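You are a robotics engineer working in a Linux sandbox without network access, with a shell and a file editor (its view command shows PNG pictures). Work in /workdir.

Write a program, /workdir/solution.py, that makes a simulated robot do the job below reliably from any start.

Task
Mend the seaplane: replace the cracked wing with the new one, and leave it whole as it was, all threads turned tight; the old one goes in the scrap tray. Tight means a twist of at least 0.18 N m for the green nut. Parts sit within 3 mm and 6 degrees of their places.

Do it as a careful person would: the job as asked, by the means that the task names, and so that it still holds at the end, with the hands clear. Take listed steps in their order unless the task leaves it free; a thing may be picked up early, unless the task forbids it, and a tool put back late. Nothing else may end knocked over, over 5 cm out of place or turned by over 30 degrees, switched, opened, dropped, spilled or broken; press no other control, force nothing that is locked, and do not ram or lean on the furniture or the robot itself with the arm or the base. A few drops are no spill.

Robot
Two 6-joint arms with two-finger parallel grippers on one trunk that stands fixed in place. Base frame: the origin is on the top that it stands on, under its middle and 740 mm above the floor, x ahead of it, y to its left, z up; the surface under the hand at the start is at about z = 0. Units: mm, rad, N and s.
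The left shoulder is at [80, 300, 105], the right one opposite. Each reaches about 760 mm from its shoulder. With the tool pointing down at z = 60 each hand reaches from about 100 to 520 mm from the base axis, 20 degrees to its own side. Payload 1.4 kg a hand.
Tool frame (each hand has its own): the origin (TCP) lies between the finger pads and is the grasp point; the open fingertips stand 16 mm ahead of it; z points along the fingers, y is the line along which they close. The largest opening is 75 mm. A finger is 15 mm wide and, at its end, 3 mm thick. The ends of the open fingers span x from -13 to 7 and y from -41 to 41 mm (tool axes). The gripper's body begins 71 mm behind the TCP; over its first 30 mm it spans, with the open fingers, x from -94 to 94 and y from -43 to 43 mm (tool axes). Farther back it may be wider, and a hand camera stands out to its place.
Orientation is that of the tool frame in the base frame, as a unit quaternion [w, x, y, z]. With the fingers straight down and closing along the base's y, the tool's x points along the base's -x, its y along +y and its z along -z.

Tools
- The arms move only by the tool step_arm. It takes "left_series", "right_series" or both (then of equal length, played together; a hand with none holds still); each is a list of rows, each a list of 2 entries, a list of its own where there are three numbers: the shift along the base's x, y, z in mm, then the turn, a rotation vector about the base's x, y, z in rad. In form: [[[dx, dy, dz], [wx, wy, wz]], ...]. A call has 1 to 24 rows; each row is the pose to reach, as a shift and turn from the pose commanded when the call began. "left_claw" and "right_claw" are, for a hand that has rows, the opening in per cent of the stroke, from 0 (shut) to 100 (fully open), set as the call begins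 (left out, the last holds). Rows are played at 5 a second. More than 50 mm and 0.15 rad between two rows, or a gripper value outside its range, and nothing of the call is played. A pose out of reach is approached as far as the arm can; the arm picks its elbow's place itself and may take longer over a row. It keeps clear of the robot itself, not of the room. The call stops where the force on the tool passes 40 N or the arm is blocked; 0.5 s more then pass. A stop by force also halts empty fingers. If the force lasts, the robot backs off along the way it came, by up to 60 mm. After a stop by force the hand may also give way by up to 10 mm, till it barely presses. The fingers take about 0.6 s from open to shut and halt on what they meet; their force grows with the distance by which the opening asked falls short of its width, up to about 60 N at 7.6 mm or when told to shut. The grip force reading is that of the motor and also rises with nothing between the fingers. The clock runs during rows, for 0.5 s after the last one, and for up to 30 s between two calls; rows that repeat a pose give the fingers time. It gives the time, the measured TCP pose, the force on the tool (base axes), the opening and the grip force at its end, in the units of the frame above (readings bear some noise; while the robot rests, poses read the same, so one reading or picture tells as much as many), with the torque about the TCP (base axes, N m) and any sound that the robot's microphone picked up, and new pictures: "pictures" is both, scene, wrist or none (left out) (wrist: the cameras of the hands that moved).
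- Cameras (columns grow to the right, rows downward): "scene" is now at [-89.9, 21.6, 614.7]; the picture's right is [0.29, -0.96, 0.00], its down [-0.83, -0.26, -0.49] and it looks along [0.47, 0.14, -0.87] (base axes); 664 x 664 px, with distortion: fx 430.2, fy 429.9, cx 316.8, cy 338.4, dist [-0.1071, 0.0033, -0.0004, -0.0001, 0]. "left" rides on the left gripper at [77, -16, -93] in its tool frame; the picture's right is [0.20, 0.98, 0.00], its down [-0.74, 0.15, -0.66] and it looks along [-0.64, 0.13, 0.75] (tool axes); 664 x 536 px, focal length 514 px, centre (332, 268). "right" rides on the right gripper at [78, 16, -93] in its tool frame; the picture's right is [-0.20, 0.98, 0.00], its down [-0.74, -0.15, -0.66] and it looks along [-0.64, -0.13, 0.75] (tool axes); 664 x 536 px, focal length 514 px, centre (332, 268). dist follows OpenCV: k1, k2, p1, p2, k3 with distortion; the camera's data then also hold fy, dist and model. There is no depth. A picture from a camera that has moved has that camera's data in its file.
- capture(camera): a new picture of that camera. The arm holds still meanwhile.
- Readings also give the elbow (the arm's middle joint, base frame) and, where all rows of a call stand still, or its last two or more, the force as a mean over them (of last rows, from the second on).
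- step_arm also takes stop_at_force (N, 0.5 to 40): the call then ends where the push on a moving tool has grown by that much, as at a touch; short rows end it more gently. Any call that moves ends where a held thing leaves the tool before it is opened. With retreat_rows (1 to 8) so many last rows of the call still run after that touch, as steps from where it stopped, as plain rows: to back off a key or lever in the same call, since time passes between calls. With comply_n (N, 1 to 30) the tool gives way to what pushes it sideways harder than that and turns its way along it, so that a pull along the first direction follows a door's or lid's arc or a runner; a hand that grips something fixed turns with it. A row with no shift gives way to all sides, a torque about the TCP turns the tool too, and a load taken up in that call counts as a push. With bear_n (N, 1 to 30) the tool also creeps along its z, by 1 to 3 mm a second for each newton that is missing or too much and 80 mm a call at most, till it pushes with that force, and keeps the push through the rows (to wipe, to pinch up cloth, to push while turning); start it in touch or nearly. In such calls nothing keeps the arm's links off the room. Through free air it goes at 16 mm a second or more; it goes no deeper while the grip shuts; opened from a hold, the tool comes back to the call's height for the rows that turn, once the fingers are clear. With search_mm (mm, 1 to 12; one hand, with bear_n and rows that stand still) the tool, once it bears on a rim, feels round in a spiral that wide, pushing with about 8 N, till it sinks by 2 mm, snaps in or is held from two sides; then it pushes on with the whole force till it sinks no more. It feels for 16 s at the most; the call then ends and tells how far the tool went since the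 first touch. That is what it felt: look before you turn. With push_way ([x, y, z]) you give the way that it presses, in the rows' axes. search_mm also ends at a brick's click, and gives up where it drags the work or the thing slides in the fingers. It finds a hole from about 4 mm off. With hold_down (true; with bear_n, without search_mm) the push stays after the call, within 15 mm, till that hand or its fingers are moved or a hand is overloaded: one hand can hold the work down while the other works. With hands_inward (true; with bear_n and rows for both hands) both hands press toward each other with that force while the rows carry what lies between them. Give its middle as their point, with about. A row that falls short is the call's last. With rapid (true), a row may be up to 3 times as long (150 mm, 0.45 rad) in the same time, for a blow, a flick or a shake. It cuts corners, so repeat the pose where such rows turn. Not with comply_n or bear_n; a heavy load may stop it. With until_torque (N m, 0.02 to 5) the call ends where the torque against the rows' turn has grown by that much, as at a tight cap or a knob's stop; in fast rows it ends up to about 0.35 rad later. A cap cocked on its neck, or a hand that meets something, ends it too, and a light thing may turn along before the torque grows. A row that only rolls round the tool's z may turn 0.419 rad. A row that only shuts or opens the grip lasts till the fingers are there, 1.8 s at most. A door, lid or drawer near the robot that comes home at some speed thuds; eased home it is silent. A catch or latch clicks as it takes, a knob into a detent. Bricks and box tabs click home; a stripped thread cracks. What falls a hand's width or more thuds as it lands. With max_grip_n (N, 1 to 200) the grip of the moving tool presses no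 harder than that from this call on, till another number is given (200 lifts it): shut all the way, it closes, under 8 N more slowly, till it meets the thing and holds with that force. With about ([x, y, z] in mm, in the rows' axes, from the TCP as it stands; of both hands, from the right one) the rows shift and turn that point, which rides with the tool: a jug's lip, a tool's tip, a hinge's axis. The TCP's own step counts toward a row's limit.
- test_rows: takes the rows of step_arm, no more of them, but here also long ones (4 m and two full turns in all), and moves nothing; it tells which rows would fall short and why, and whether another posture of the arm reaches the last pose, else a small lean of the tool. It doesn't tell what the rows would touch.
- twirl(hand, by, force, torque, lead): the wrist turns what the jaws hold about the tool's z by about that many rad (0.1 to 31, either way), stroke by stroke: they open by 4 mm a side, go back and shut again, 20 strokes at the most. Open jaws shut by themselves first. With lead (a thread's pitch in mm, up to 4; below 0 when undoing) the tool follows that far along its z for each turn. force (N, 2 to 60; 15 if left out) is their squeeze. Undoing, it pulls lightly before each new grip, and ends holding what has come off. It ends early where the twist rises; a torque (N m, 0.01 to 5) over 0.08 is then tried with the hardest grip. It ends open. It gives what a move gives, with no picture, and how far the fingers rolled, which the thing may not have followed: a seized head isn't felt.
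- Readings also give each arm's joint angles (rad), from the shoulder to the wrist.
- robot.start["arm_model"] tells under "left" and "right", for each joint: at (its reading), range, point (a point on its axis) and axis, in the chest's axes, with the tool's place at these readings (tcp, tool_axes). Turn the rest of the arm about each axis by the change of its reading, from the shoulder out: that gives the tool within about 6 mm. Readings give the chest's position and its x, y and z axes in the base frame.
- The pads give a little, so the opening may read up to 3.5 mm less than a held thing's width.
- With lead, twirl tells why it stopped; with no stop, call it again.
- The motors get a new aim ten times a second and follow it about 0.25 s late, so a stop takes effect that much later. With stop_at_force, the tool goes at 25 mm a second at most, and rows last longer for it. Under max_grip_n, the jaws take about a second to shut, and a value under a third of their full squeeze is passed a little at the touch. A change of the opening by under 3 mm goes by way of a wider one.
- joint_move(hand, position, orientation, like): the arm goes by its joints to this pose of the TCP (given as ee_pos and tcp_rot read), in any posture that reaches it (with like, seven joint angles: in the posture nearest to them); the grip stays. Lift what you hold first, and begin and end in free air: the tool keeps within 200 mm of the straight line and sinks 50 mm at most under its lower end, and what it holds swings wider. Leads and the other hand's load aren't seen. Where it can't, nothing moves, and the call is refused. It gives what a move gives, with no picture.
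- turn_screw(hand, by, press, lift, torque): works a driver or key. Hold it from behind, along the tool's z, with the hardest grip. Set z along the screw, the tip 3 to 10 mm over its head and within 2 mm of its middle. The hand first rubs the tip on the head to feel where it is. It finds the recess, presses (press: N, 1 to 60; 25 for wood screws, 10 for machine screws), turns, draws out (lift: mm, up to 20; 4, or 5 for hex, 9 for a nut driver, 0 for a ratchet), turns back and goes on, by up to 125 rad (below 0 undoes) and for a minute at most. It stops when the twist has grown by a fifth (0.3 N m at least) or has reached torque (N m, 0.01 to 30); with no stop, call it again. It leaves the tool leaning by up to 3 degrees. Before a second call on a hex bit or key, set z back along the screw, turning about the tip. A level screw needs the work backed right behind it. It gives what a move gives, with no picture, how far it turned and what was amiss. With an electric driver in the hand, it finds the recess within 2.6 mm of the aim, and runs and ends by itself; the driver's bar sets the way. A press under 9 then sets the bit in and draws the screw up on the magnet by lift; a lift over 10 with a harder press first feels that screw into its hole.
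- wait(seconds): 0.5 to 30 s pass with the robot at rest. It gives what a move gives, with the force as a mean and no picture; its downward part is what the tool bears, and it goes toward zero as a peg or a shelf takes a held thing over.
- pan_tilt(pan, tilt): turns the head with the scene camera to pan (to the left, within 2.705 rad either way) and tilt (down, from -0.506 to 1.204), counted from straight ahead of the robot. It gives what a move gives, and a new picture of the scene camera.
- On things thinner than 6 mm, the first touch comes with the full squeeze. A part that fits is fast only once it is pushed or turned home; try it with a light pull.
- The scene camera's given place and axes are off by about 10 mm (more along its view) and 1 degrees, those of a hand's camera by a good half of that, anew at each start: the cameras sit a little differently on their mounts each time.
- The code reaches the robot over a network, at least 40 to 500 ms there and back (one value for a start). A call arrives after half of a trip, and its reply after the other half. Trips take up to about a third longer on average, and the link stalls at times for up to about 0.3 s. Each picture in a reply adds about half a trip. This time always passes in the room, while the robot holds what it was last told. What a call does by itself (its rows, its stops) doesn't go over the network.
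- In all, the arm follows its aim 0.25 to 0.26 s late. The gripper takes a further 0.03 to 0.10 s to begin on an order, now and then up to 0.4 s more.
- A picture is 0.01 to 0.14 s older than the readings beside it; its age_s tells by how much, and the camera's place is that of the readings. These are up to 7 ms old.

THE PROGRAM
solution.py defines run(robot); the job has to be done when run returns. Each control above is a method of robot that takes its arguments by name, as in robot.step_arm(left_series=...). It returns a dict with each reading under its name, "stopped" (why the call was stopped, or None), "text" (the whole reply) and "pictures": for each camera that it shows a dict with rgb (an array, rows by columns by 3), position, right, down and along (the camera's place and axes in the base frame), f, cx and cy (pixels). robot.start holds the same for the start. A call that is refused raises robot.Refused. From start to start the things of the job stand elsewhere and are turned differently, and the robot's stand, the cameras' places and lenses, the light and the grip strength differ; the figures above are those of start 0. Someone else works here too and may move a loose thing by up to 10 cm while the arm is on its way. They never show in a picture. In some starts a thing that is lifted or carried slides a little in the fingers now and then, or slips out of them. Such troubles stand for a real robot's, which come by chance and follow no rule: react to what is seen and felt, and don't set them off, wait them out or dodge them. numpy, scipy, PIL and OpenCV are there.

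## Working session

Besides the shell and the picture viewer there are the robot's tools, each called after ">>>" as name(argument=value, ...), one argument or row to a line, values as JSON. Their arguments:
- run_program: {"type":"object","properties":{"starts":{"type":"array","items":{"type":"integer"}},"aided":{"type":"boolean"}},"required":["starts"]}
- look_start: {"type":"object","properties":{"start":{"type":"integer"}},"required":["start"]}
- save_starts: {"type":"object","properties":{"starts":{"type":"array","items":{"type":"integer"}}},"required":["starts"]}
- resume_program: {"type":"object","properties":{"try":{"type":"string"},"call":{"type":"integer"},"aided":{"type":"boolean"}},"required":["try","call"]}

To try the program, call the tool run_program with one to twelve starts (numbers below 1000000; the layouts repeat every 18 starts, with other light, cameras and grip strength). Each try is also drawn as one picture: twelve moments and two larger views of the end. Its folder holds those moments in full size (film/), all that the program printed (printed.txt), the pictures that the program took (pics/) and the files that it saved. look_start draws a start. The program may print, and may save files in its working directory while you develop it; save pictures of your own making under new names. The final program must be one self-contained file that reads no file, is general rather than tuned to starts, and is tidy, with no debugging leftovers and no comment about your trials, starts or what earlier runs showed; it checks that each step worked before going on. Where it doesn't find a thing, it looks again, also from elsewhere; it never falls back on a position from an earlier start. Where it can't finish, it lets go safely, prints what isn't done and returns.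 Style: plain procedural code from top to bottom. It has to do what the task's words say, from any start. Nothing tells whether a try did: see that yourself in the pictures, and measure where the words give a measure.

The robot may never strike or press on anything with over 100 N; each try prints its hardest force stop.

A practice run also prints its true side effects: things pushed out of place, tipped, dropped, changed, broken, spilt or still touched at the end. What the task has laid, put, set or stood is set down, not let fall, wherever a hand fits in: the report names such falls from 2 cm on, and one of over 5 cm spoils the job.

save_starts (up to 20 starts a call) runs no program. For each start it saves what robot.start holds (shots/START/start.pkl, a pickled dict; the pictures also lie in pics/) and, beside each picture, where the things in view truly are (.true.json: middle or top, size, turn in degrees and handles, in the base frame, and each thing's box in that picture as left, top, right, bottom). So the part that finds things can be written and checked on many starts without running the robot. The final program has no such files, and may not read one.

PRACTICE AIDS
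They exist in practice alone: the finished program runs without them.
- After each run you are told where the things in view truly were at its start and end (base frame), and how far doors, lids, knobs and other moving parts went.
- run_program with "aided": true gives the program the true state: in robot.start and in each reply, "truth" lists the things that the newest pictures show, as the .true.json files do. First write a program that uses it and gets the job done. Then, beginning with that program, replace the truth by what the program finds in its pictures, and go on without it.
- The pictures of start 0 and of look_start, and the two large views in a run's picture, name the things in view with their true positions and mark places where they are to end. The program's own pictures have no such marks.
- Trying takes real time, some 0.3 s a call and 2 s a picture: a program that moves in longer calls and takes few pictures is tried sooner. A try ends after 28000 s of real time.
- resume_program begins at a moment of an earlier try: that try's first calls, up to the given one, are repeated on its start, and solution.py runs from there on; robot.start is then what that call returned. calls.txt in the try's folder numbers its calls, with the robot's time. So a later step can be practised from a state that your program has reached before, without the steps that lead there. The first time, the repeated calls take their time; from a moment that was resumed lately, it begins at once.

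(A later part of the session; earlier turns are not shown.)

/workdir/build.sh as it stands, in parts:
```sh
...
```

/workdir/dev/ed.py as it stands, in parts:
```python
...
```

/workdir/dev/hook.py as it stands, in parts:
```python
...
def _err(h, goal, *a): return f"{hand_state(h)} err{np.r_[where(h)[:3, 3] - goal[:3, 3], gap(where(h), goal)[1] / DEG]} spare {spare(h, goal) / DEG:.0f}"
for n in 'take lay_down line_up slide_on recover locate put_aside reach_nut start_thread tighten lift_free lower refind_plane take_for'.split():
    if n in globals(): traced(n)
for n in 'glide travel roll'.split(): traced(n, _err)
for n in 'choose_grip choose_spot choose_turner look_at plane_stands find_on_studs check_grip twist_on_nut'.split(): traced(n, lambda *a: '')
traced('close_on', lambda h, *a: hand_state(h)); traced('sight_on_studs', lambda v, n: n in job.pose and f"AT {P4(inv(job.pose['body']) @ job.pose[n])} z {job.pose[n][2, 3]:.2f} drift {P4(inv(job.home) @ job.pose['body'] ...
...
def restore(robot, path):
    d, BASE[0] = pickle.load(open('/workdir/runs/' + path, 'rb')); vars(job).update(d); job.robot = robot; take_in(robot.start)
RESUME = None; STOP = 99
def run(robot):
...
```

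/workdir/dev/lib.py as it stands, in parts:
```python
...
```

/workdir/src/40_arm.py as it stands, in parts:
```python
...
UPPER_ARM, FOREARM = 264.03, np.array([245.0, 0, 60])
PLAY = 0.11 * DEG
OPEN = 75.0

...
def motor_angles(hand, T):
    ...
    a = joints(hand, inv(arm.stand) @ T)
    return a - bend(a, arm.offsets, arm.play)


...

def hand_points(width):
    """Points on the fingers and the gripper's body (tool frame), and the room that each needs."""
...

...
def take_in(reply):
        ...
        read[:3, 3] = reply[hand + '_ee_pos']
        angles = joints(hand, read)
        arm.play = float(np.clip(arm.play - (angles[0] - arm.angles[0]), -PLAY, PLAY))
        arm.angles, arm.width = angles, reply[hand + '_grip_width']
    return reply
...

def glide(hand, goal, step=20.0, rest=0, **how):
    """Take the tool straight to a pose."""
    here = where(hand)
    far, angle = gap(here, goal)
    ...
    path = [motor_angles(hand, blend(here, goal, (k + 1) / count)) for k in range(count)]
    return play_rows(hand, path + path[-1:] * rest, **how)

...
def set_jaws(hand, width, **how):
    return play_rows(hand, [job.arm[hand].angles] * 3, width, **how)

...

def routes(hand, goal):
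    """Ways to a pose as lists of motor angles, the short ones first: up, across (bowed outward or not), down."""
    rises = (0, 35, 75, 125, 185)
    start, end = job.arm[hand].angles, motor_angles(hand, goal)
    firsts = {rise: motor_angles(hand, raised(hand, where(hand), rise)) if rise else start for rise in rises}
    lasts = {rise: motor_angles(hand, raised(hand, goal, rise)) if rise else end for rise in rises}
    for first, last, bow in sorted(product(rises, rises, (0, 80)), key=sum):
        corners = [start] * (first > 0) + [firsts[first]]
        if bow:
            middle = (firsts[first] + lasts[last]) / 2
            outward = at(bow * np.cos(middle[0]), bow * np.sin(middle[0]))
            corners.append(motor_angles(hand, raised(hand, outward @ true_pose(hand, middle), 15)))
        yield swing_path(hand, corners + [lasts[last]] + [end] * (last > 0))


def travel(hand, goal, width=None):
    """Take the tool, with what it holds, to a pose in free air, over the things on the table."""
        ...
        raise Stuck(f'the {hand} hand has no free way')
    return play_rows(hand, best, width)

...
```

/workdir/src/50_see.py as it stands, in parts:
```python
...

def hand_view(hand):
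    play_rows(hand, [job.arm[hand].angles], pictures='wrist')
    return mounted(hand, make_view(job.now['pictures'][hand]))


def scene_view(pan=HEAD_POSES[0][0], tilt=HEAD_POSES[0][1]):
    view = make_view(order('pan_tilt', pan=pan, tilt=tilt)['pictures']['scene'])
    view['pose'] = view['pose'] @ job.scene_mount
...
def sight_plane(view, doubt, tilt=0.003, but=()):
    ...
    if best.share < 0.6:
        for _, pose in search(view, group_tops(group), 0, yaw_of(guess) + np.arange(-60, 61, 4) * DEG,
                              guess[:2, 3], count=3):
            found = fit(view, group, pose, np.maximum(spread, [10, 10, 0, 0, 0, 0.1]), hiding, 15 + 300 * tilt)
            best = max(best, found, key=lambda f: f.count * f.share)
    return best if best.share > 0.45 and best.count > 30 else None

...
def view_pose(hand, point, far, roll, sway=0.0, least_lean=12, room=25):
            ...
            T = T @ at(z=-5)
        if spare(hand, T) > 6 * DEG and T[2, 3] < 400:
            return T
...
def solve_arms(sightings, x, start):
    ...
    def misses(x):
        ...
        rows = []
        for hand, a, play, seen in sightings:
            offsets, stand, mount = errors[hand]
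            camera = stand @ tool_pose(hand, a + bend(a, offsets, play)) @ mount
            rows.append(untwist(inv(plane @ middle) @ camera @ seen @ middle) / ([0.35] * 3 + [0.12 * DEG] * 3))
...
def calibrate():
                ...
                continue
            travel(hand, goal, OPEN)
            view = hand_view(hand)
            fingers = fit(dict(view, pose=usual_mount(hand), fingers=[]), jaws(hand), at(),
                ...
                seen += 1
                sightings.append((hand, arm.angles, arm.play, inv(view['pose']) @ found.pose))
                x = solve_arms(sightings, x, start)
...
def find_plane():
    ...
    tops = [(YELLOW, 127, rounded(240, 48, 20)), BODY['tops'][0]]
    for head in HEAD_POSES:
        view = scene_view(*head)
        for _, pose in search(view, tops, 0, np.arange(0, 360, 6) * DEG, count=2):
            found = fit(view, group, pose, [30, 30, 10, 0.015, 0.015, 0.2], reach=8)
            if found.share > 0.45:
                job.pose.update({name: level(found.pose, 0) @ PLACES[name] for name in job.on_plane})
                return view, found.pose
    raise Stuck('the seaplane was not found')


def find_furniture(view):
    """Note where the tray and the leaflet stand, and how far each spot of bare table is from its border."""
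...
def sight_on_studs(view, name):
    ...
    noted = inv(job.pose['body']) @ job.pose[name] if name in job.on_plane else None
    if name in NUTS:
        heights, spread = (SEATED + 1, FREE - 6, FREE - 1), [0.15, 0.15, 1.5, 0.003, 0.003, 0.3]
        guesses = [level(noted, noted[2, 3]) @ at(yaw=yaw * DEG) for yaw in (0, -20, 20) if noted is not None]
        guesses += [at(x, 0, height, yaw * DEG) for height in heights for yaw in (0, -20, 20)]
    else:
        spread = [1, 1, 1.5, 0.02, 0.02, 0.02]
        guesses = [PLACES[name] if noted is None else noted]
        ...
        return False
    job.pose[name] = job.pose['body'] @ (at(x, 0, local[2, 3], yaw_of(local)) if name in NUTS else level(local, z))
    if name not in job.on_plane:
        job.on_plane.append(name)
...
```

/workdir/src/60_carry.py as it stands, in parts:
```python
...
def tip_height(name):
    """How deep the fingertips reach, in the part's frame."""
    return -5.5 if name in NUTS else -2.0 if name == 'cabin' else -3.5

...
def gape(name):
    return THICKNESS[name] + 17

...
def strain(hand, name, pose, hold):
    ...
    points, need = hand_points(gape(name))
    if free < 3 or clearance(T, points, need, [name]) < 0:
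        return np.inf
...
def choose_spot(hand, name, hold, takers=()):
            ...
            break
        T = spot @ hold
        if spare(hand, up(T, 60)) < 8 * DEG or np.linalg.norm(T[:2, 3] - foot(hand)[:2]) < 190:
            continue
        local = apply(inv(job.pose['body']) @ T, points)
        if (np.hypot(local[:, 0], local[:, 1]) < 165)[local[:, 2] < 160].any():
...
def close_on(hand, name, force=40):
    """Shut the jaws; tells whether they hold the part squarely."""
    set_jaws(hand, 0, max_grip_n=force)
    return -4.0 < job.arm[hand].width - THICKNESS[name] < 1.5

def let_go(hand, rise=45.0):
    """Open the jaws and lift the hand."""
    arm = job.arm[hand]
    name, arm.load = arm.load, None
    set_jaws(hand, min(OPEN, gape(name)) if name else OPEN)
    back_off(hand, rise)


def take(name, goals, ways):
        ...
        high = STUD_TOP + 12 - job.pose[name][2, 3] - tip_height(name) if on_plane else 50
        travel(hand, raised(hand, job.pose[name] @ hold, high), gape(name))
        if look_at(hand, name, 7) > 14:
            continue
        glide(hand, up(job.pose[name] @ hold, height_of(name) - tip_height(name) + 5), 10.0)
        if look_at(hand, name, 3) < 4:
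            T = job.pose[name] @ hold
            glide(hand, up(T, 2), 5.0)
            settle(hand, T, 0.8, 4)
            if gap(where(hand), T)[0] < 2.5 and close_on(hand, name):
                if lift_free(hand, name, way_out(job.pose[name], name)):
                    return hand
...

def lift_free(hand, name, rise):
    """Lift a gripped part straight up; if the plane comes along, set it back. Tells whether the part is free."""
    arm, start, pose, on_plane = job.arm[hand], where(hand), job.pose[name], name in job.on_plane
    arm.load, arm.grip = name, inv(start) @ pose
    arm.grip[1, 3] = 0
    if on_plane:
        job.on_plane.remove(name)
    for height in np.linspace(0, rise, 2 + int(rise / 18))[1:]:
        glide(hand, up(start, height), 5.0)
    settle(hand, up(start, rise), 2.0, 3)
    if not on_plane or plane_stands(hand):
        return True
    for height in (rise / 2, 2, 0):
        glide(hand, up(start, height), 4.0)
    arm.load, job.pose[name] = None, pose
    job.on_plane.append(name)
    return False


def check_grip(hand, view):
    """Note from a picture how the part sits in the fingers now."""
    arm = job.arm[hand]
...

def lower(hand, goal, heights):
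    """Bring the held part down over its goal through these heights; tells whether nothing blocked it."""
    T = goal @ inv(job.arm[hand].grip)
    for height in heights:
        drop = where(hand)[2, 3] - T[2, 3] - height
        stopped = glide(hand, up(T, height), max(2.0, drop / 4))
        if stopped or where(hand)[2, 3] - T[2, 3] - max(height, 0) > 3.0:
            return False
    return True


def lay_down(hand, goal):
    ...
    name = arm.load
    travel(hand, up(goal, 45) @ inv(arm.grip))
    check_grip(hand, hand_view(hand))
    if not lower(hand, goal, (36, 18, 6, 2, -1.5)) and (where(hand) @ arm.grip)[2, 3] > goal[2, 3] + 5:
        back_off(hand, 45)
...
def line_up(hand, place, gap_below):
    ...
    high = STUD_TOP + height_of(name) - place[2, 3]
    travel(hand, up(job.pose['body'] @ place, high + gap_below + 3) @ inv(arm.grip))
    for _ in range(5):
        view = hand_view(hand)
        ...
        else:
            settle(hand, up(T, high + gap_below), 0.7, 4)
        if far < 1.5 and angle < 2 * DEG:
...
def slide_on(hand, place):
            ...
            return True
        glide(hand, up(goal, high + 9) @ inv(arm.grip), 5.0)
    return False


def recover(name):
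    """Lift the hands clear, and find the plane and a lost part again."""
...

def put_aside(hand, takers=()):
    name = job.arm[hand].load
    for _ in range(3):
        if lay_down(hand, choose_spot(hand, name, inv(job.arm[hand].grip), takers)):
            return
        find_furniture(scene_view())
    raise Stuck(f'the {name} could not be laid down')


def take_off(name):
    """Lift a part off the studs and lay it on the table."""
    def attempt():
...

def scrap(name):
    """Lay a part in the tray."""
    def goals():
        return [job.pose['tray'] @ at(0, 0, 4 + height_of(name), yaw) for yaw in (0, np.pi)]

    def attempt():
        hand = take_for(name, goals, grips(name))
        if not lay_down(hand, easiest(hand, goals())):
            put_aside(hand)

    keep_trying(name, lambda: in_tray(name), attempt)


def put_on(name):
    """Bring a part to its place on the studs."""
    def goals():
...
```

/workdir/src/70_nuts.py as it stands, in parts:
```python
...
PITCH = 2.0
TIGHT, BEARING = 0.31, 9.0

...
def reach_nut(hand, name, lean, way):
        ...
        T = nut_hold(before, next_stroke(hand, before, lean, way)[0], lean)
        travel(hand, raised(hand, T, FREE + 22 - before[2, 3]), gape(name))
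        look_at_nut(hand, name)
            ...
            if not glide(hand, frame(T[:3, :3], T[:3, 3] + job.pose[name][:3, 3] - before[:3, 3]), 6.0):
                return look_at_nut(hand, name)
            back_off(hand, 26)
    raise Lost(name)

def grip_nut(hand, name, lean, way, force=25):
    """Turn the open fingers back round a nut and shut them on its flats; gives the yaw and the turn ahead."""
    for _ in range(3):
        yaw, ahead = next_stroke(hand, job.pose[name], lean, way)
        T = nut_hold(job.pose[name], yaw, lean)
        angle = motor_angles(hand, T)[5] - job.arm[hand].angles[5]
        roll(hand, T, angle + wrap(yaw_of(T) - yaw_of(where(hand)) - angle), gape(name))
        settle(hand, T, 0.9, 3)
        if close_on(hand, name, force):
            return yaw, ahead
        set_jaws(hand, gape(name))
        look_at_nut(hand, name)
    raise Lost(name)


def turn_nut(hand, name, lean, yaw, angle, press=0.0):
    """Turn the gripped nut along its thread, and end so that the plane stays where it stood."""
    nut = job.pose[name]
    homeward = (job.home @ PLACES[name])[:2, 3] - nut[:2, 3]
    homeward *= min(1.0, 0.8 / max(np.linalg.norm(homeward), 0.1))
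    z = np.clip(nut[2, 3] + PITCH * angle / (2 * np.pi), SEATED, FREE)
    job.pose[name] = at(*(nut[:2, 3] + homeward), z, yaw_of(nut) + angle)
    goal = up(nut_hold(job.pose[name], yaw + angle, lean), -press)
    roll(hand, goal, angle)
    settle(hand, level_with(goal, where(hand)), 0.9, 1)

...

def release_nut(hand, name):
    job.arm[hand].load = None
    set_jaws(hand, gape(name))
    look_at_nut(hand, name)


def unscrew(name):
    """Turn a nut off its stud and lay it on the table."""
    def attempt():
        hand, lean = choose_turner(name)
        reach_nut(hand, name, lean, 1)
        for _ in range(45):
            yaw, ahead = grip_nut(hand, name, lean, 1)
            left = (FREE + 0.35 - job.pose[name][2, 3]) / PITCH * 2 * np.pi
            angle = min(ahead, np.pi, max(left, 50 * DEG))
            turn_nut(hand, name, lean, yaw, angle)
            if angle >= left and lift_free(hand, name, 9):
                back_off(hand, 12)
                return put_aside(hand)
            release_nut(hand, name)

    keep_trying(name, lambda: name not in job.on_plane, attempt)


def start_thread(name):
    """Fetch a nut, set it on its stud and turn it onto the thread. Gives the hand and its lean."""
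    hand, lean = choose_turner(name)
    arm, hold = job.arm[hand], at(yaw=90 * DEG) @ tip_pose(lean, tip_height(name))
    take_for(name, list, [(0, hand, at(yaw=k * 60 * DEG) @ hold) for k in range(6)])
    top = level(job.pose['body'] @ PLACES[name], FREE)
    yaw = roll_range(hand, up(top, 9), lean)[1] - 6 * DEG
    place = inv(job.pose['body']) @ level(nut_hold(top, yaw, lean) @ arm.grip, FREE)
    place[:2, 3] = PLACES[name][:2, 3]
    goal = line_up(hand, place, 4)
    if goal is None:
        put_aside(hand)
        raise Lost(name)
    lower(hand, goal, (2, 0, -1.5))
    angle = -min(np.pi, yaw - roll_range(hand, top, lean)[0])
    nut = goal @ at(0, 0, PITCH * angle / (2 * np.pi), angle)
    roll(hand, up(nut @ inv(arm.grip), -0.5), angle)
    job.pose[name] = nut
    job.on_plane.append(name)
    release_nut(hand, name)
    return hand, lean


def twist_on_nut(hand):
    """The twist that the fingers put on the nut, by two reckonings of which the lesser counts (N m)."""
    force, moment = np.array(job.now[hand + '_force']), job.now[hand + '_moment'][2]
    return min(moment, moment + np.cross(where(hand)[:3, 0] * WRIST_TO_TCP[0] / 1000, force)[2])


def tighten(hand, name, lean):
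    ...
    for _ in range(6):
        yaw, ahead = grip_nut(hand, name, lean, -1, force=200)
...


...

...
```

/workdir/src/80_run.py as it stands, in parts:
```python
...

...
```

```bash
cd /workdir && cp -r src dev/src_017 && cat > /tmp/e.py <<'E'
exec(open('/workdir/dev/ed.py').read())
sub(A,"PLAY = 0.11 * DEG\n","PLAY = 0.11 * DEG  # the first joint's backlash\nFRICTION = np.radians([0.26, 0.22, 0.28, 0.3, 0.2, 0.18])  # by how much each joint trails its command\n")
fn(A,'bend','''
def bend(a, offsets):
    """What the true joint angles have more than the motors read: offsets and the wrist's sag."""
    return offsets - 0.6 * DEG * np.array([0, 0, 0, np.sin(a[1:4].sum()), np.sin(a[4]), 0])
''')
sub(A,"bend(a, arm.offsets, arm.play)","bend(a, arm.offsets)",0)
sub(A,'''def hand_points(''','''def aimed(hand):
    return true_pose(hand, job.arm[hand].aim)


def hand_points(''')
sub(A,'''        angles = joints(hand, read)
        arm.play = float(np.clip(arm.play - (angles[0] - arm.angles[0]), -PLAY, PLAY))
''','''        angles = joints(hand, read)
        angles[0] = np.clip(arm.angles[0], angles[0] - PLAY, angles[0] + PLAY)
''')
fn(A,'play_rows','''
def next_rows(hand, path, longest):
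    """Take the rows for one call off the front of a path of motor angles.

    Each joint is sent a little ahead of its aim, against its friction.
    """
    arm, rows = job.arm[hand], []
    start = last = tool_pose(hand, arm.aim + arm.ahead)
    while path and len(rows) < 24 and gap(start, last)[1] < 2.6:
        step = path[0] - arm.aim
        ahead = arm.ahead + ramp(np.abs(step), 0, 0.08 * DEG) * (FRICTION * np.sign(step) - arm.ahead)
        T = tool_pose(hand, path[0] + ahead)
        far, angle = gap(last, T)
        if far > 45 or angle > longest:
            path.insert(0, arm.aim + step / 2)
            arm.ahead = arm.ahead.copy()
            continue
        rows.append([(T[:3, 3] - start[:3, 3]).tolist(), turn_of(T[:3, :3] @ start[:3, :3].T).tolist()])
        arm.aim, arm.ahead, last = path.pop(0), ahead, T
    return rows


def play_rows(hand, path, width=None, touching=False, look=False, **how):
    """Move through a list of motor angles, one a row; gives why it stopped early, if it did.

    In free air the next move sets out from where the arm came to rest. While it is `touching`,
    the aim stays as it is, so that the arm presses no harder from call to call.
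    """
    arm, path, stopped = job.arm[hand], list(path), None
    if width is not None:
        how[hand + '_claw'] = float(np.clip(100 * width / OPEN, 0, 100))
    while path and not stopped:
        how[hand + '_series'] = next_rows(hand, path, 0.44 if how.get('rapid') else 0.147)
        stopped = order('step_arm', pictures='wrist' if look and not path else 'none', **how)['stopped']
        if arm.load and arm.width < THICKNESS[arm.load] - 6:
            raise Lost(arm.load)
    if stopped:
        arm.aim, arm.ahead = arm.angles, np.zeros(6)
    elif not touching:
        arm.aim, arm.ahead = arm.angles, np.clip(arm.ahead + 0.6 * (arm.aim - arm.angles), -DEG, DEG)
    return stopped
''')
sub(A,"            arm.ahead = arm.ahead.copy()\n","")
sub(A,'''    """Take the tool straight to a pose."""
    here = where(hand)''','''    """Take the tool straight to a pose."""
    here = aimed(hand)''')
sub(A,"[job.arm[hand].angles] * 3, width","[job.arm[hand].aim] * 3, width")
fn(A,'routes','''
def routes(hand, goal):
    """Ways to a pose as lists of motor angles, the short ones first: up or out, across, and in again."""
    def corner(T, rise, out):
        swing = motor_angles(hand, T)[0]
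        return motor_angles(hand, raised(hand, at(out * np.cos(swing), out * np.sin(swing)) @ T, rise))

    start, end = job.arm[hand].aim, motor_angles(hand, goal)
    detours = list(product((0, 35, 75, 125, 185), (0, 70)))
    for first, last in sorted(product(detours, detours), key=np.sum):
        yield swing_path(hand, [start] + [corner(T, *detour) for T, detour in ((aimed(hand), first), (goal, last))
                                          if any(detour)] + [end])
''')
sub(A,"def travel(hand, goal, width=None):","def travel(hand, goal, width=None, look=False):")
sub(A,"    return play_rows(hand, best, width)","    return play_rows(hand, best + best[-1:] * look, width, look=look)")
sub(A,"def glide(hand, goal, step=20.0, rest=0, **how):","def glide(hand, goal, step=20.0, look=False, **how):")
sub(A,"path + path[-1:] * rest, **how)","path + path[-1:] * look, look=look, **how)")

fn(S,'hand_view','''
def hand_view(hand):
    """The hand camera's picture of the last call, or else a new one."""
    if hand not in (job.now.get('pictures') or {}):
        play_rows(hand, [job.arm[hand].aim], look=True)
    return mounted(hand, make_view(job.now['pictures'].pop(hand)))
''')
sub(S,"for hand, a, play, seen in sightings","for hand, a, seen in sightings")
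sub(S,"bend(a, offsets, play)","bend(a, offsets)")
sub(S,"(hand, arm.angles, arm.play, inv(","(hand, arm.angles, inv(")
sub(S,'''        for _, pose in search(view, group_tops(group), 0, yaw_of(guess) + np.arange(-60, 61, 4) * DEG,
                              guess[:2, 3], count=3):
            found = fit(view, group, pose, np.maximum(spread, [10, 10, 0, 0, 0, 0.1]), hiding, 15 + 300 * tilt)
            best = max(best, found, key=lambda f: f.count * f.share)
''','''        for _, pose in search(view, group_tops(group), 0, yaw_of(guess) + np.arange(-88, 89, 4) * DEG,
                              guess[:2, 3], count=3):
            for yaw in (0, np.pi):
                found = fit(view, group, pose @ at(yaw=yaw), np.maximum(spread, [10, 10, 0, 0, 0, 0.1]), hiding,
                            15 + 300 * tilt)
                best = max(best, found, key=lambda f: f.count * f.share * (1.3 - 0.1 * gap(f.pose, guess)[1]))
''')
sub(S,'''    job.pose[name] = job.pose['body'] @ (at(x, 0, local[2, 3], yaw_of(local)) if name in NUTS else level(local, z))
''','''    if name in NUTS:
        z = local[2, 3]
        if noted is not None and abs(z - noted[2, 3]) < 1.0:
            z = 0.3 * z + 0.7 * noted[2, 3]
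    job.pose[name] = job.pose['body'] @ (at(x, 0, z, yaw_of(local)) if name in NUTS else level(local, z))
''')
sub(S,'''            travel(hand, goal, OPEN)
            if sight_on_studs''','''            travel(hand, goal, OPEN, look=True)
            if sight_on_studs''')
fn(S,'find_furniture','''
def note_bare_table(view):
    """Add to the map of bare table, and note how far each cell is from its border."""
    job.bare |= cv2.medianBlur((from_above(view, view['paint'][OTHER], 0, 1.0) < 0.6).astype(np.uint8), 5)
    job.room = cv2.distanceTransform(job.bare, cv2.DIST_L2, 3) * CELL


def find_furniture(view):
    """Note where the tray and the leaflet stand; tells whether the tray shows."""
    leaflet = search(view, LEAFLET['tops'], 0, np.arange(-15, 16, 3) * DEG, (470, 50), 200, 1)
    if leaflet and leaflet[0][0] > 0.35:
        job.pose['leaflet'] = leaflet[0][1]
    if 'cracked wing' not in job.on_plane:
        view['paint'][GREY] = np.maximum(view['paint'][GREY], view['paint'][RED])
    tray = search(view, TRAY['tops'], 0, np.arange(-90, 90, 2) * DEG, (330, -150), 330, 1)
    if tray and tray[0][0] > 0.45:
        job.pose['tray'] = tray[0][1]
        return True
    return False


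def find_tray():
    for hand in HANDS:
        park(hand)
    if not any(find_furniture(scene_view(*head)) for head in HEAD_POSES):
        raise Stuck('the scrap tray was not found')
''')
sub(S,'''    for head in HEAD_POSES:
        job.pose.pop('tray', None)
        find_furniture(scene_view(*head))
        if 'tray' in job.pose:
            break
    else:
        raise Stuck('the scrap tray was not found')
''','''    find_tray()
    note_bare_table(scene_view())
''')

sub(C,"-2.0 if name == 'cabin' else -3.5","-2.5")
sub(C,"    return THICKNESS[name] + 17","    return THICKNESS[name] + (25 if name in NUTS else 17)")
sub(C,"clearance(T, points, need, [name]) < 0:","clearance(T, points, need, [name]) < -1:")
sub(C,"set_jaws(hand, 0, max_grip_n=force)","set_jaws(hand, 0, touching=True, max_grip_n=force)")
sub(C,"high), gape(name))\n        if look_at(hand, name, 7)","high), gape(name), look=True)\n        if look_at(hand, name, 7)")
sub(C,"tip_height(name) + 5), 10.0)","tip_height(name) + 5), 10.0, look=True)")
sub(C,'''            glide(hand, up(T, 2), 5.0)
            settle(hand, T, 0.8, 4)
            if gap(where(hand), T)[0] < 2.5 and close_on(hand, name):
''','''            glide(hand, T, 4.0)
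            settle(hand, T, 1.0, 3)
            if gap(where(hand), T)[0] < 3 and close_on(hand, name):
''')
sub(C,'''    set_jaws(hand, 0, touching=True, max_grip_n=force)
    return''','''    arm = job.arm[hand]
    set_jaws(hand, 0, touching=True, max_grip_n=force)
    arm.grip = inv(where(hand)) @ job.pose[name]
    arm.grip[1, 3] = 0
    return''')
sub(C,"-4.0 < job.arm[hand].width - THICKNESS","-4.0 < arm.width - THICKNESS")
fn(C,'lift_free','''
def lift_free(hand, name, rise):
    """Lift a gripped part straight up; if it sticks to the plane, set it back. Tells whether the part is free."""
    arm, pose = job.arm[hand], job.pose[name]
    start, arm.load = pose @ inv(arm.grip), name
    if name not in job.on_plane:
        glide(hand, up(start, rise), 8.0)
        return True
    job.on_plane.remove(name)
    for height in np.linspace(9, rise, 1 + int(np.ceil((rise - 9) / 18))):
        glide(hand, up(start, height), 4.0, touching=True)
        if where(hand)[2, 3] < start[2, 3] + height - 5.5:
            break
    else:
        if plane_stands(hand):
            return True
    glide(hand, start, 3.0, touching=True)
    arm.load, job.pose[name] = None, pose
    job.on_plane.append(name)
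    return False
''')
fn(C,'lower','''
def lower(hand, goal, heights):
    """Bring the held part down over its goal through these heights; tells whether nothing blocked it."""
    T = goal @ inv(job.arm[hand].grip)
    for height in heights:
        drop = aimed(hand)[2, 3] - T[2, 3] - height
        stopped = glide(hand, up(T, height), max(2.0, drop / 4), touching=True)
        if stopped or where(hand)[2, 3] - T[2, 3] - max(height, 0) > 4.0:
            return False
    return True
''')
sub(C,"    travel(hand, up(goal, 45) @ inv(arm.grip))\n","    travel(hand, up(goal, 45) @ inv(arm.grip), look=True)\n")
sub(C,"(36, 18, 6, 2, -1.5)","(30, 18, 6, -2)")
sub(C,"high + gap_below + 3) @ inv(arm.grip))\n","high + gap_below + 3) @ inv(arm.grip), look=True)\n")
sub(C,"            settle(hand, up(T, high + gap_below), 0.7, 4)","            settle(hand, up(T, high + gap_below), 0.8, 4)")
sub(C,"@ inv(arm.grip), 5.0)\n    return False\n\n\ndef recover","@ inv(arm.grip), 5.0)\n    return False\n\n\ndef recover")
fn(C,'put_aside','''
def put_aside(hand, takers=()):
    name = job.arm[hand].load
    for _ in range(3):
        note_bare_table(scene_view(0.6 * SIDE[hand]))
        spot = choose_spot(hand, name, inv(job.arm[hand].grip), takers)
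        if lay_down(hand, spot):
            return
        job.shunned.append(spot)
    raise Stuck(f'the {name} could not be laid down')
''')
sub(C,'''        T = spot @ hold
        if spare(hand, up(T, 60))''','''        T = spot @ hold
        if any(gap(spot, shunned)[0] < 80 for shunned in job.shunned):
            continue
        if spare(hand, up(T, 60))''')
fn(C,'scrap','''
def scrap(name):
    """Lay a part in the tray."""
    def goals():
        return [job.pose['tray'] @ at(0, 0, 4 + height_of(name), yaw) for yaw in (0, np.pi)]

    def attempt():
        hand = take_for(name, goals, grips(name))
        if not lay_down(hand, easiest(hand, goals())):
            put_aside(hand)
        find_tray()

    find_tray()
    keep_trying(name, lambda: in_tray(name), attempt)
''')

fn(N,'roll','''
def roll_path(hand, name, goal, angle, step=0.14):
    """Motor angles that turn the tool about a nut's axis by this angle, so that it ends at the goal."""
    def short_of_goal(share):
        axis = at(*job.pose[name][:3, 3])
        return axis @ at(yaw=-angle * share) @ inv(axis) @ goal

    offset, count = inv(short_of_goal(1)) @ aimed(hand), int(abs(angle) / step) + 1
    return [motor_angles(hand, short_of_goal(1 - k / count) @ blend(offset, at(), min(1, k / min(3, count))))
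            for k in range(1, count + 1)]
''')
sub(N,"FREE + 22 - before[2, 3]), gape(name))","FREE + 22 - before[2, 3]), gape(name), look=True)")
sub(N,"                return look_at_nut(hand, name)\n","                return\n")
fn(N,'grip_nut','''
def grip_nut(hand, name, lean, way, force=25):
    """Turn the open fingers back round a nut and shut them on its flats; gives how far they can turn it."""
    def roll_back(look):
        yaw, ahead = next_stroke(hand, job.pose[name], lean, way)
        T = nut_hold(job.pose[name], yaw, lean)
        angle = motor_angles(hand, T)[5] - job.arm[hand].aim[5]
        angle += wrap(yaw_of(T) - yaw_of(aimed(hand)) - angle)
        if look or abs(angle) > 5 * DEG:
            path = roll_path(hand, name, T, angle, 0.25)
            play_rows(hand, path + path[-1:] * 2, gape(name), look=look, rapid=True)
        return T, ahead

    for _ in range(3):
        roll_back(True)
        look_at_nut(hand, name)
        T, ahead = roll_back(False)
        settle(hand, T, 1.0, 3)
        if close_on(hand, name, force):
            return ahead
        set_jaws(hand, gape(name))
    raise Lost(name)
''')
fn(N,'turn_nut','''
def turn_nut(hand, name, angle, pull=0.0):
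    """Turn the gripped nut along its thread, aiming `pull` mm higher; gives how far the hand rose with that."""
    nut = job.pose[name]
    homeward = (job.home @ PLACES[name])[:2, 3] - nut[:2, 3]
    homeward *= min(1.0, 1.0 / max(np.linalg.norm(homeward), 0.1))
    z = np.clip(nut[2, 3] + PITCH * angle / (2 * np.pi), SEATED, FREE)
    job.pose[name] = at(*(nut[:2, 3] + homeward), z, yaw_of(nut) + angle)
    T = job.pose[name] @ inv(job.arm[hand].grip)
    play_rows(hand, roll_path(hand, name, up(T, pull), angle), touching=True)
    return where(hand)[2, 3] - T[2, 3]
''')
fn(N,'level_with','')
fn(N,'release_nut','''
def release_nut(hand, name):
    """Take the strain off a gripped nut, and open the fingers."""
    arm = job.arm[hand]
    arm.load = None
    if gap(aimed(hand), where(hand))[0] > 2.5:
        glide(hand, where(hand), 4.0, touching=True)
    set_jaws(hand, gape(name))
''')
fn(N,'unscrew','''
def unscrew(name):
    """Turn a nut off its stud and lay it on the table."""
    def attempt():
        hand, lean = choose_turner(name)
        reach_nut(hand, name, lean, 1)
        at_top = 0
        for _ in range(45):
            ahead = grip_nut(hand, name, lean, 1)
            left = (FREE - job.pose[name][2, 3]) / PITCH * 2 * np.pi
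            angle = min(ahead, np.pi, max(left, 0) + 90 * DEG)
            pulling = angle > left - np.pi
            risen = turn_nut(hand, name, angle, PULL * pulling)
            at_top += angle > left
            if pulling and (risen > 0.6 * PULL or at_top > 1) and lift_free(hand, name, 9):
                back_off(hand, 12)
                return put_aside(hand)
            release_nut(hand, name)

    keep_trying(name, lambda: name not in job.on_plane, attempt)
''')
fn(N,'start_thread','''
def start_thread(name):
    """Fetch a nut, set it on its stud and turn it until the thread holds it. Gives the hand and its lean."""
    hand, lean = choose_turner(name)
    arm, hold = job.arm[hand], at(yaw=90 * DEG) @ tip_pose(lean, tip_height(name))
    take_for(name, list, [(0, hand, at(yaw=k * 60 * DEG) @ hold) for k in range(6)])
    for aside in ((0, 0), (0, 0), (1, 0), (-1, 0), (0, 1), (0, -1)):
        top = level(job.pose['body'] @ PLACES[name], FREE)
        yaw = roll_range(hand, up(top, 9), lean)[1] - 6 * DEG
        place = inv(job.pose['body']) @ level(nut_hold(top, yaw, lean) @ arm.grip, FREE)
        place[:2, 3] = PLACES[name][:2, 3] + aside
        goal = line_up(hand, place, 4)
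        if goal is None:
            continue
        lower(hand, goal, (-2,))
        job.pose[name] = goal
        turn_nut(hand, name, -min(np.pi, yaw - roll_range(hand, top, lean)[0]), -2)
        T = where(hand)
        glide(hand, up(T, 5), 2.0, touching=True)
        if where(hand)[2, 3] < T[2, 3] + 2.5:
            job.on_plane.append(name)
            release_nut(hand, name)
            return hand, lean
        back_off(hand, 10)
    put_aside(hand)
    raise Lost(name)
''')
fn(N,'tighten','''
def tighten(hand, name, lean):
    """Bear down on a nut, so that the plane can't turn along, and turn it in small steps until it is tight."""
    arm = job.arm[hand]
    for _ in range(6):
        ahead = grip_nut(hand, name, lean, -1, force=200)
        nut, turned, firm, twisting = job.pose[name], 0.0, 0, 0.0
        glide(hand, up(nut @ inv(arm.grip), -BEARING), 3.0, touching=True)
        while turned < ahead - 4 * DEG and firm < 2:
            turned = min(ahead, turned + (3 if twisting > 0.14 else 10) * DEG)
            glide(hand, up(nut @ at(yaw=-turned) @ inv(arm.grip), -BEARING), touching=True)
            twisting = twist_on_nut(hand)
            firm = firm + 1 if twisting > TIGHT else 0
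        job.pose[name] = level(nut @ at(yaw=-turned), max(SEATED, nut[2, 3] - PITCH * turned / (2 * np.pi)))
        release_nut(hand, name)
        if firm >= 2:
            look_at_nut(hand, name)
            if job.pose[name][2, 3] < SEATED + 1:
                job.tight[name] = yaw_of(inv(job.pose['body']) @ job.pose[name])
                return
''')
fn(N,'screw_on','''
def screw_on(name):
    """Bring a nut onto its stud, if it is not there, and turn it down until it is tight."""
    def attempt():
        if name in job.on_plane:
            hand, lean = choose_turner(name)
            reach_nut(hand, name, lean, -1)
        else:
            hand, lean = start_thread(name)
        for _ in range(45):
            if job.pose[name][2, 3] < SEATED + 1.0:
                tighten(hand, name, lean)
                break
            ahead = grip_nut(hand, name, lean, -1)
            left = (job.pose[name][2, 3] - SEATED - 0.65) / PITCH * 2 * np.pi
            turn_nut(hand, name, -np.clip(left, 0, min(ahead, np.pi)))
            release_nut(hand, name)
        back_off(hand, 30)

    keep_trying(name, lambda: name in job.tight, attempt)
''')
sub(N,"TIGHT, BEARING = 0.31, 9.0","TIGHT = 0.31  # N m; well over the 0.18 asked, for the reading is rough\nPULL, BEARING = 3.5, 11.0  # how far over or under a nut the soft arm aims to pull or to press on it")
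sub(R,"stand=at(), play=0.0, angles=np.zeros(6), width=OPEN,","stand=at(), angles=np.zeros(6), ahead=np.zeros(6), width=OPEN,")
sub(R,"    take_in(robot.start)\n","    job.bare, job.shunned = np.uint8(0), []\n    take_in(dict(robot.start, pictures={}))\n    for arm in job.arm.values():\n        arm.aim = arm.angles\n")
sub(S,"    job.bare |= cv2.medianBlur((from_above(view, view['paint'][OTHER], 0, 1.0) < 0.6).astype(np.uint8), 5)","    job.bare = job.bare | cv2.medianBlur((from_above(view, view['paint'][OTHER], 0, 1.0) < 0.6).astype(np.uint8), 5)")
sub(S,"            travel(hand, goal, OPEN)\n            view = hand_view(hand)","            travel(hand, goal, OPEN)\n            view = hand_view(hand)")
K='dev/hook.py'
sub(K,"for n in 'glide travel roll'.split(): traced(n, _err)","""def _rows(h, path, *a): return f"n{len(path)} " + _err(h, true_pose(h, path[-1]))
traced('play_rows', _rows)""")
sub(K,"twist_on_nut'.split()","twist_on_nut turn_nut find_furniture'.split()")
sub(K,"take_in(robot.start)","take_in(dict(robot.start, pictures={}))")
E
python3 /tmp/e.py && ./build.sh hook && cat > /tmp/a.py <<'E'
exec(open('/workdir/dev/map.py').read())
load_job('017_start3/jobX.pkl');hand='left'
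for h,arm in job.arm.items(): arm.aim=arm.angles; arm.ahead=np.zeros(6)
far,roll,sway,lean=LOOKS[5]
goal=view_pose(hand, up(job.pose['body'], 105)[:3, 3], far, roll, sway, lean, 24)
def play_rows(hand,path,*a,**k):
    points,need=hand_points(75);print([round(clearance(true_pose(hand,q),points,need)) for q in path]); 
    while path: print(len(next_rows(hand,path,0.147)))
t=time.time();travel(hand,goal,OPEN);print(time.time()-t)
E
python3 /tmp/a.py
```

```text
1791 solution.pyTraceback (most recent call last):
  File "/tmp/a.py", line 9, in <module>
    t=time.time();travel(hand,goal,OPEN);print(time.time()-t)
                  ~~~~~~^^^^^^^^^^^^^^^^
  File "<string>", line 729, in travel
Stuck: the left hand has no free way
```

```bash
cd /workdir && cat > /tmp/a.py <<'E'
exec(open('/workdir/dev/map.py').read())
load_job('017_start3/jobX.pkl');hand='left'
for h,arm in job.arm.items(): arm.aim=arm.angles; arm.ahead=np.zeros(6)
far,roll,sway,lean=LOOKS[5]
goal=view_pose(hand, up(job.pose['body'], 105)[:3, 3], far, roll, sway, lean, 24)
points,need=hand_points(75)
for k,path in enumerate(routes(hand,goal)):
    if k in (0,3,4,8,9,20,40):
        print(k)
        for a in path[::2]:
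            P=apply(true_pose(hand,a),points);d=distance(P)-need;print('  ',np.degrees(a).round(),true_pose(hand,a)[:3,3].round(),d.min().round(),points[d.argmin()],P[d.argmin()].round())
E
python3 /tmp/a.py | head -40
```

```text
0
   [-79. -30.  16. -17.  32.  73.] [148.  92. 237.] 12.0 [ 94. -45. -71.] [ 27.  57. 252.]
   [-73. -24.  13. -16.  26.  76.] [160.  77. 231.] -6.0 [  94.  -45. -110.] [ 26.  39. 292.]
   [-67. -18.   9. -16.  20.  80.] [176.  62. 224.] -10.0 [  94.  -55. -160.] [ 35.  11. 347.]
   [-60. -12.   6. -15.  13.  83.] [196.  50. 217.] 13.0 [  94.    0. -160.] [ 58.  32. 339.]
   [-54.  -6.   2. -14.   7.  87.] [221.  40. 208.] 30.0 [  94.   55. -160.] [ 72.  51. 331.]
   [-47.   1.  -2. -13.   1.  90.] [249.  33. 199.] 47.0 [-5.  41.5 16. ] [227.  62. 173.]
3
   [-79. -29.  15. -17.  32.  73.] [148.  87. 242.] 7.0 [ 94. -45. -71.] [ 28.  52. 256.]
   [-73. -20.   8. -15.  26.  76.] [164.  62. 242.] -18.0 [  94.  -55. -160.] [  5.  27. 346.]
   [-67. -11.   1. -14.  20.  80.] [187.  37. 239.] -10.0 [  94.    0. -160.] [ 33.  35. 342.]
   [-60.  -2.  -6. -13.  13.  83.] [216.  14. 231.] 13.0 [  94.   55. -160.] [ 56.  43. 335.]
   [-54.   7. -13. -11.   7.  87.] [252.  -3. 219.] 58.0 [  94.   55. -160.] [103.   8. 342.]
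   [-47.  16. -20. -10.   1.  90.] [293. -15. 203.] 35.0 [-5.  41.5 16. ] [271.  15. 178.]
   [-44.  15. -17. -10.  -2.  92.] [299.  -2. 196.] 31.0 [ 6.  37.5 16. ] [269.  14. 173.]
   [-44.   4.  -3. -13.  -2.  92.] [265.  31. 194.] 37.0 [-5.  41.5 16. ] [239.  58. 169.]
4
   [-82. -29.  16. -20.  35.  71.] [146.  77. 242.] 3.0 [ 94. -45. -71.] [ 24.  48. 249.]
   [-82. -20.  12. -25.  35.  71.] [152.  31. 240.] -30.0 [  94.  -45. -110.] [  6.  15. 275.]
   [-76. -16.   9. -23.  29.  74.] [167.  27. 230.] -44.0 [  94.  -55. -160.] [  0.   1. 324.]
   [-70. -12.   7. -21.  23.  78.] [184.  25. 221.] -13.0 [  94.    0. -160.] [ 24.  32. 315.]
   [-63.  -8.   4. -19.  17.  81.] [202.  24. 212.] 10.0 [  94.    0. -160.] [ 55.  13. 326.]
   [-57.  -4.   2. -17.  10.  85.] [221.  24. 205.] 22.0 [  94.   55. -160.] [ 66.  44. 319.]
   [-51.  -0.  -1. -15.   4.  88.] [242.  26. 199.] 50.0 [-5.  41.5 16. ] [224.  58. 173.]
   [-44.   4.  -3. -13.  -2.  92.] [265.  31. 194.] 37.0 [-5.  41.5 16. ] [239.  58. 169.]
8
   [-79. -29.  14. -17.  32.  73.] [148.  88. 244.] 7.0 [ 94. -45. -71.] [ 28.  52. 259.]
   [-73. -20.   6. -15.  26.  76.] [164.  63. 250.] -15.0 [  94.  -55. -160.] [  4.  30. 354.]
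   [-66. -12.  -2. -13.  20.  80.] [186.  38. 253.] -6.0 [  94.    0. -160.] [ 31.  39. 355.]
   [-60.  -3. -10. -11.  13.  83.] [216.  15. 251.] 12.0 [  94.   55. -160.] [ 53.  48. 351.]
   [-54.   6. -17.  -9.   7.  87.] [251.  -3. 245.] 54.0 [  94.   55. -160.] [ 99.  13. 363.]
   [-47.  15. -25.  -7.   1.  90.] [293. -15. 235.] 64.0 [-5.  41.5 16. ] [272.  14. 207.]
   [-44.  15. -23.  -8.  -2.  92.] [303.  -7. 222.] 52.0 [ 6.  41.5 16. ] [271.  12. 196.]
   [-44.   8. -10. -11.  -2.  92.] [278.  18. 204.] 39.0 [-5.  41.5 16. ] [253.  45. 179.]
9
   [-82. -29.  16. -20.  35.  71.] [146.  77. 242.] 3.0 [ 94. -45. -71.] [ 24.  48. 249.]
   [-82. -20.  12. -25.  35.  71.] [152.  31. 240.] -30.0 [  94.  -45. -110.] [  6.  15. 275.]
   [-76. -16.   8. -22.  29.  74.] [167.  27. 236.] -43.0 [  94.  -55. -160.] [ -0.   2. 330.]
   [-70. -12.   4. -19.  23.  78.] [184.  25. 233.] -12.0 [  94.  -55. -160.] [ 33. -17. 346.]
   [-63.  -8.  -0. -16.  17.  81.] [201.  24. 230.] 9.0 [  94.    0. -160.] [ 54.  16. 343.]
```

```bash
cd /workdir && cat > /tmp/e.py <<'E'
exec(open('/workdir/dev/ed.py').read())
fn(A,'routes','''
def routes(hand, goal):
    """Ways to a pose as lists of motor angles, the short ones first: up and away from the robot, across, in again."""
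    def corner(T, rise, out, forward):
        swing = motor_angles(hand, T)[0]
        return motor_angles(hand, raised(hand, at(forward + out * np.cos(swing), out * np.sin(swing)) @ T, rise))

    detours = [(rise, *away) for rise in (0, 35, 75, 125, 185) for away in ((0, 0), (70, 0), (0, 70))]
    firsts = {detour: [corner(aimed(hand), *detour)] * any(detour) for detour in detours}
    lasts = {detour: [corner(goal, *detour)] * any(detour) for detour in detours}
    for first, last in sorted(product(detours, detours), key=np.sum):
        yield swing_path(hand, [job.arm[hand].aim] + firsts[first] + lasts[last] + [motor_angles(hand, goal)])
''')
sub(S,"        if spare(hand, T) > 6 * DEG and T[2, 3] < 400:","        if spare(hand, T) > 6 * DEG and T[2, 3] < 400 and -SIDE[hand] * motor_angles(hand, T)[0] < 78 * DEG:")
E
python3 /tmp/e.py && cat > /tmp/a.py <<'E'
exec(open('/workdir/dev/map.py').read())
load_job('017_start3/jobX.pkl');hand='left'
for h,arm in job.arm.items(): arm.aim=arm.angles; arm.ahead=np.zeros(6)
far,roll,sway,lean=LOOKS[5]
goal=view_pose(hand, up(job.pose['body'], 105)[:3, 3], far, roll, sway, lean, 24)
def play_rows(hand,path,*a,**k):
    points,need=hand_points(75);print([round(clearance(true_pose(hand,q),points,need)) for q in path]); 
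    while path: print(len(next_rows(hand,path,0.147)))
t=time.time();travel(hand,goal,OPEN);print(time.time()-t)
for s in range(18):
    st=pickle.load(open(f'/workdir/shots/{s}/start.pkl','rb'));tr={t['name']:t for t in json.load(open(f'/workdir/shots/{s}/pics/000_scene.true.json'))['things']}
    begin(SimpleNamespace(start=st))
    T=lambda n,z,d=0:at(tr[n]['centre'][0]-8,tr[n]['centre'][1],z,(tr[n]['yaw']+d)*DEG)
    for n in job.on_plane: job.pose[n]=T('yellow wing',0)@PLACES[n]
    job.pose['tray']=T('scrap tray',0,90);job.pose['leaflet']=T('seaplane leaflet',0,90)@at(-96)
    o=[]
    for hand in HANDS:
        for k,(far,roll,sway,lean) in enumerate(LOOKS):
            g=view_pose(hand, up(job.pose['body'], 105)[:3, 3], far, roll * SIDE[hand], sway, lean, [45,30,30,24,24,24,24][k])
            o.append('--' if g is None else round(-SIDE[hand]*motor_angles(hand,g)[0]/DEG))
        o.append('|')
    print(s,job.pose['body'][:2,3],round(yaw_of(job.pose['body'])/DEG),*o)
E
python3 /tmp/a.py
```

```text
[23, 23, 30, 39, 48, 33, 23, 23, 33, 46, 49, 59, 58, 60, 51, 44, 37]
17
1.0445051193237305
0 [220.  71.] -70 55 -- 62 43 77 48 29 | 67 61 71 -- 47 62 -- |
1 [172.  -6.] -91 70 -- -- 60 -- 54 50 | 69 61 -- -- 41 53 -- |
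2 [245. -20.] -117 60 74 65 50 -- 55 42 | 57 49 62 70 31 51 -- |
3 [281.  31.] -79 51 66 56 41 -- 45 32 | 56 50 61 68 36 51 64 |
4 [198. -45.] -126 68 -- 73 58 -- 52 51 | 62 53 69 77 30 53 -- |
5 [294.  -1.] -112 52 66 57 42 -- 47 35 | 52 46 57 64 31 47 60 |
6 [209.  24.] -93 62 -- 68 51 -- 53 40 | 65 58 71 78 42 51 -- |
7 [311.  16.] -63 49 62 54 39 -- 43 31 | 52 46 56 63 32 47 59 |
8 [241. -47.] -116 62 76 67 53 -- 58 46 | 54 46 61 69 26 48 -- |
9 [245.  -8.] -76 59 74 64 50 -- 54 41 | 58 51 63 70 33 52 -- |
10 [169.  32.] -93 68 -- 75 56 -- 52 45 | 72 65 -- -- 48 55 -- |
11 [156.  66.] -93 68 -- 78 54 -- 52 38 | 75 69 -- -- 54 59 -- |
12 [157.  29.] -103 70 -- -- 59 -- 54 45 | 74 66 -- -- 49 57 -- |
13 [293.  82.] -95 43 60 49 31 64 37 22 | 59 53 63 69 42 54 66 |
14 [259.  69.] -55 49 67 56 38 68 43 27 | 62 56 66 73 43 57 -- |
15 [ 344. -100.] -101 55 66 59 47 64 51 41 | 35 28 41 48 11 30 44 |
16 [305. 114.] -129 37 55 44 25 56 31 15 | 59 54 64 69 44 55 66 |
17 [207.  39.] -126 61 -- 67 49 -- 54 38 | 67 60 72 -- 44 51 -- |
```

```bash
cd /workdir && cat > /tmp/e.py <<'E'
exec(open('/workdir/dev/ed.py').read())
sub(S," and -SIDE[hand] * motor_angles(hand, T)[0] < 78 * DEG:",":")
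E
python3 /tmp/e.py && cat > /tmp/a.py <<'E'
exec(open('/workdir/dev/map.py').read())
for s in range(18):
    st=pickle.load(open(f'/workdir/shots/{s}/start.pkl','rb'));tr={t['name']:t for t in json.load(open(f'/workdir/shots/{s}/pics/000_scene.true.json'))['things']}
    begin(SimpleNamespace(start=st))
    for h in HANDS: job.arm[h].stand=arm_errors(h,np.zeros(14))[1]
    T=lambda n,z,d=0:at(tr[n]['centre'][0]-8,tr[n]['centre'][1],z,(tr[n]['yaw']+d)*DEG)
    for n in job.on_plane: job.pose[n]=T('yellow wing',0)@PLACES[n]
    job.pose['tray']=T('scrap tray',0,90);job.pose['leaflet']=T('seaplane leaflet',0,90)@at(-96)
    o=[]
    points,need=hand_points(52)
    for n in NUTS:
        h,l=choose_turner(n);lo,hi=roll_range(h,job.pose[n],l)
        P=np.vstack([apply(nut_hold(job.pose[n],y,l),points) for y in np.linspace(lo,hi,40)])
        o.append((h[0],round(l/DEG),round((hi-lo)/DEG),{m[:4]:int(distance(P,[k for k in job.pose if k!=m]).min()) for m in job.pose if m in ('robot','leaflet','body','yellow wing')+NUTS}))
    print(s,*o)
E
python3 /tmp/a.py
```

```text
0 ('l', 4, 240, {'robo': 66, 'body': 21, 'yell': 2, 'firs': 6, 'seco': 17, 'leaf': 263}) ('l', 4, 236, {'robo': 77, 'body': 21, 'yell': 2, 'firs': 17, 'seco': 6, 'leaf': 244})
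1 ('l', 4, 236, {'robo': 18, 'body': 21, 'yell': 2, 'firs': 6, 'seco': 17, 'leaf': 312}) ('r', 4, 236, {'robo': 17, 'body': 21, 'yell': 2, 'firs': 17, 'seco': 6, 'leaf': 314})
2 ('l', 8, 188, {'robo': 95, 'body': 21, 'yell': 2, 'firs': 6, 'seco': 19, 'leaf': 197}) ('r', 4, 236, {'robo': 76, 'body': 21, 'yell': 2, 'firs': 17, 'seco': 6, 'leaf': 233})
3 ('l', 8, 220, {'robo': 111, 'body': 21, 'yell': 2, 'firs': 6, 'seco': 19, 'leaf': 195}) ('r', 12, 160, {'robo': 112, 'body': 20, 'yell': 2, 'firs': 19, 'seco': 6, 'leaf': 193})
4 ('r', 8, 220, {'robo': 52, 'body': 21, 'yell': 2, 'firs': 6, 'seco': 19, 'leaf': 206}) ('r', 4, 240, {'robo': 28, 'body': 21, 'yell': 2, 'firs': 17, 'seco': 6, 'leaf': 251})
5 ('l', 12, 168, {'robo': 131, 'body': 21, 'yell': 2, 'firs': 6, 'seco': 19, 'leaf': 145}) ('r', 8, 196, {'robo': 116, 'body': 21, 'yell': 2, 'firs': 19, 'seco': 6, 'leaf': 167})
6 ('l', 4, 236, {'robo': 57, 'body': 21, 'yell': 2, 'firs': 6, 'seco': 17, 'leaf': 253}) ('r', 8, 216, {'robo': 42, 'body': 21, 'yell': 2, 'firs': 19, 'seco': 6, 'leaf': 251})
7 ('l', 8, 196, {'robo': 131, 'body': 21, 'yell': 2, 'firs': 6, 'seco': 19, 'leaf': 165}) ('r', 16, 148, {'robo': 141, 'body': 20, 'yell': 2, 'firs': 18, 'seco': 6, 'leaf': 148})
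8 ('r', 8, 200, {'robo': 90, 'body': 21, 'yell': 2, 'firs': 6, 'seco': 19, 'leaf': 189}) ('r', 4, 236, {'robo': 76, 'body': 21, 'yell': 2, 'firs': 17, 'seco': 6, 'leaf': 229})
9 ('l', 8, 212, {'robo': 72, 'body': 21, 'yell': 2, 'firs': 6, 'seco': 19, 'leaf': 218}) ('r', 8, 216, {'robo': 88, 'body': 21, 'yell': 2, 'firs': 19, 'seco': 6, 'leaf': 203})
10 ('l', 4, 240, {'robo': 19, 'body': 21, 'yell': 2, 'firs': 6, 'seco': 17, 'leaf': 256}) ('r', 4, 236, {'robo': 12, 'body': 21, 'yell': 2, 'firs': 17, 'seco': 6, 'leaf': 254})
11 ('l', 4, 240, {'robo': 19, 'body': 21, 'yell': 2, 'firs': 6, 'seco': 17, 'leaf': 301}) ('l', 4, 236, {'robo': 0, 'body': 21, 'yell': 2, 'firs': 17, 'seco': 6, 'leaf': 302})
12 ('l', 4, 240, {'robo': 13, 'body': 21, 'yell': 2, 'firs': 6, 'seco': 17, 'leaf': 226}) ('r', 4, 236, {'robo': -4, 'body': 21, 'yell': 2, 'firs': 17, 'seco': 6, 'leaf': 243})
13 ('l', 4, 236, {'robo': 137, 'body': 21, 'yell': 2, 'firs': 6, 'seco': 17, 'leaf': 136}) ('l', 8, 204, {'robo': 125, 'body': 21, 'yell': 2, 'firs': 19, 'seco': 6, 'leaf': 130})
14 ('l', 4, 236, {'robo': 94, 'body': 21, 'yell': 2, 'firs': 6, 'seco': 17, 'leaf': 235}) ('l', 8, 204, {'robo': 113, 'body': 21, 'yell': 2, 'firs': 19, 'seco': 6, 'leaf': 194})
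15 ('r', 12, 164, {'robo': 177, 'body': 20, 'yell': 2, 'firs': 6, 'seco': 19, 'leaf': 128}) ('r', 8, 216, {'robo': 154, 'body': 21, 'yell': 2, 'firs': 19, 'seco': 6, 'leaf': 126})
16 ('l', 4, 236, {'robo': 148, 'body': 21, 'yell': 2, 'firs': 6, 'seco': 17, 'leaf': 104}) ('l', 4, 236, {'robo': 135, 'body': 21, 'yell': 2, 'firs': 17, 'seco': 6, 'leaf': 144})
17 ('l', 4, 236, {'robo': 74, 'body': 21, 'yell': 2, 'firs': 6, 'seco': 17, 'leaf': 246}) ('l', 4, 236, {'robo': 33, 'body': 21, 'yell': 2, 'firs': 17, 'seco': 6, 'leaf': 282})
```

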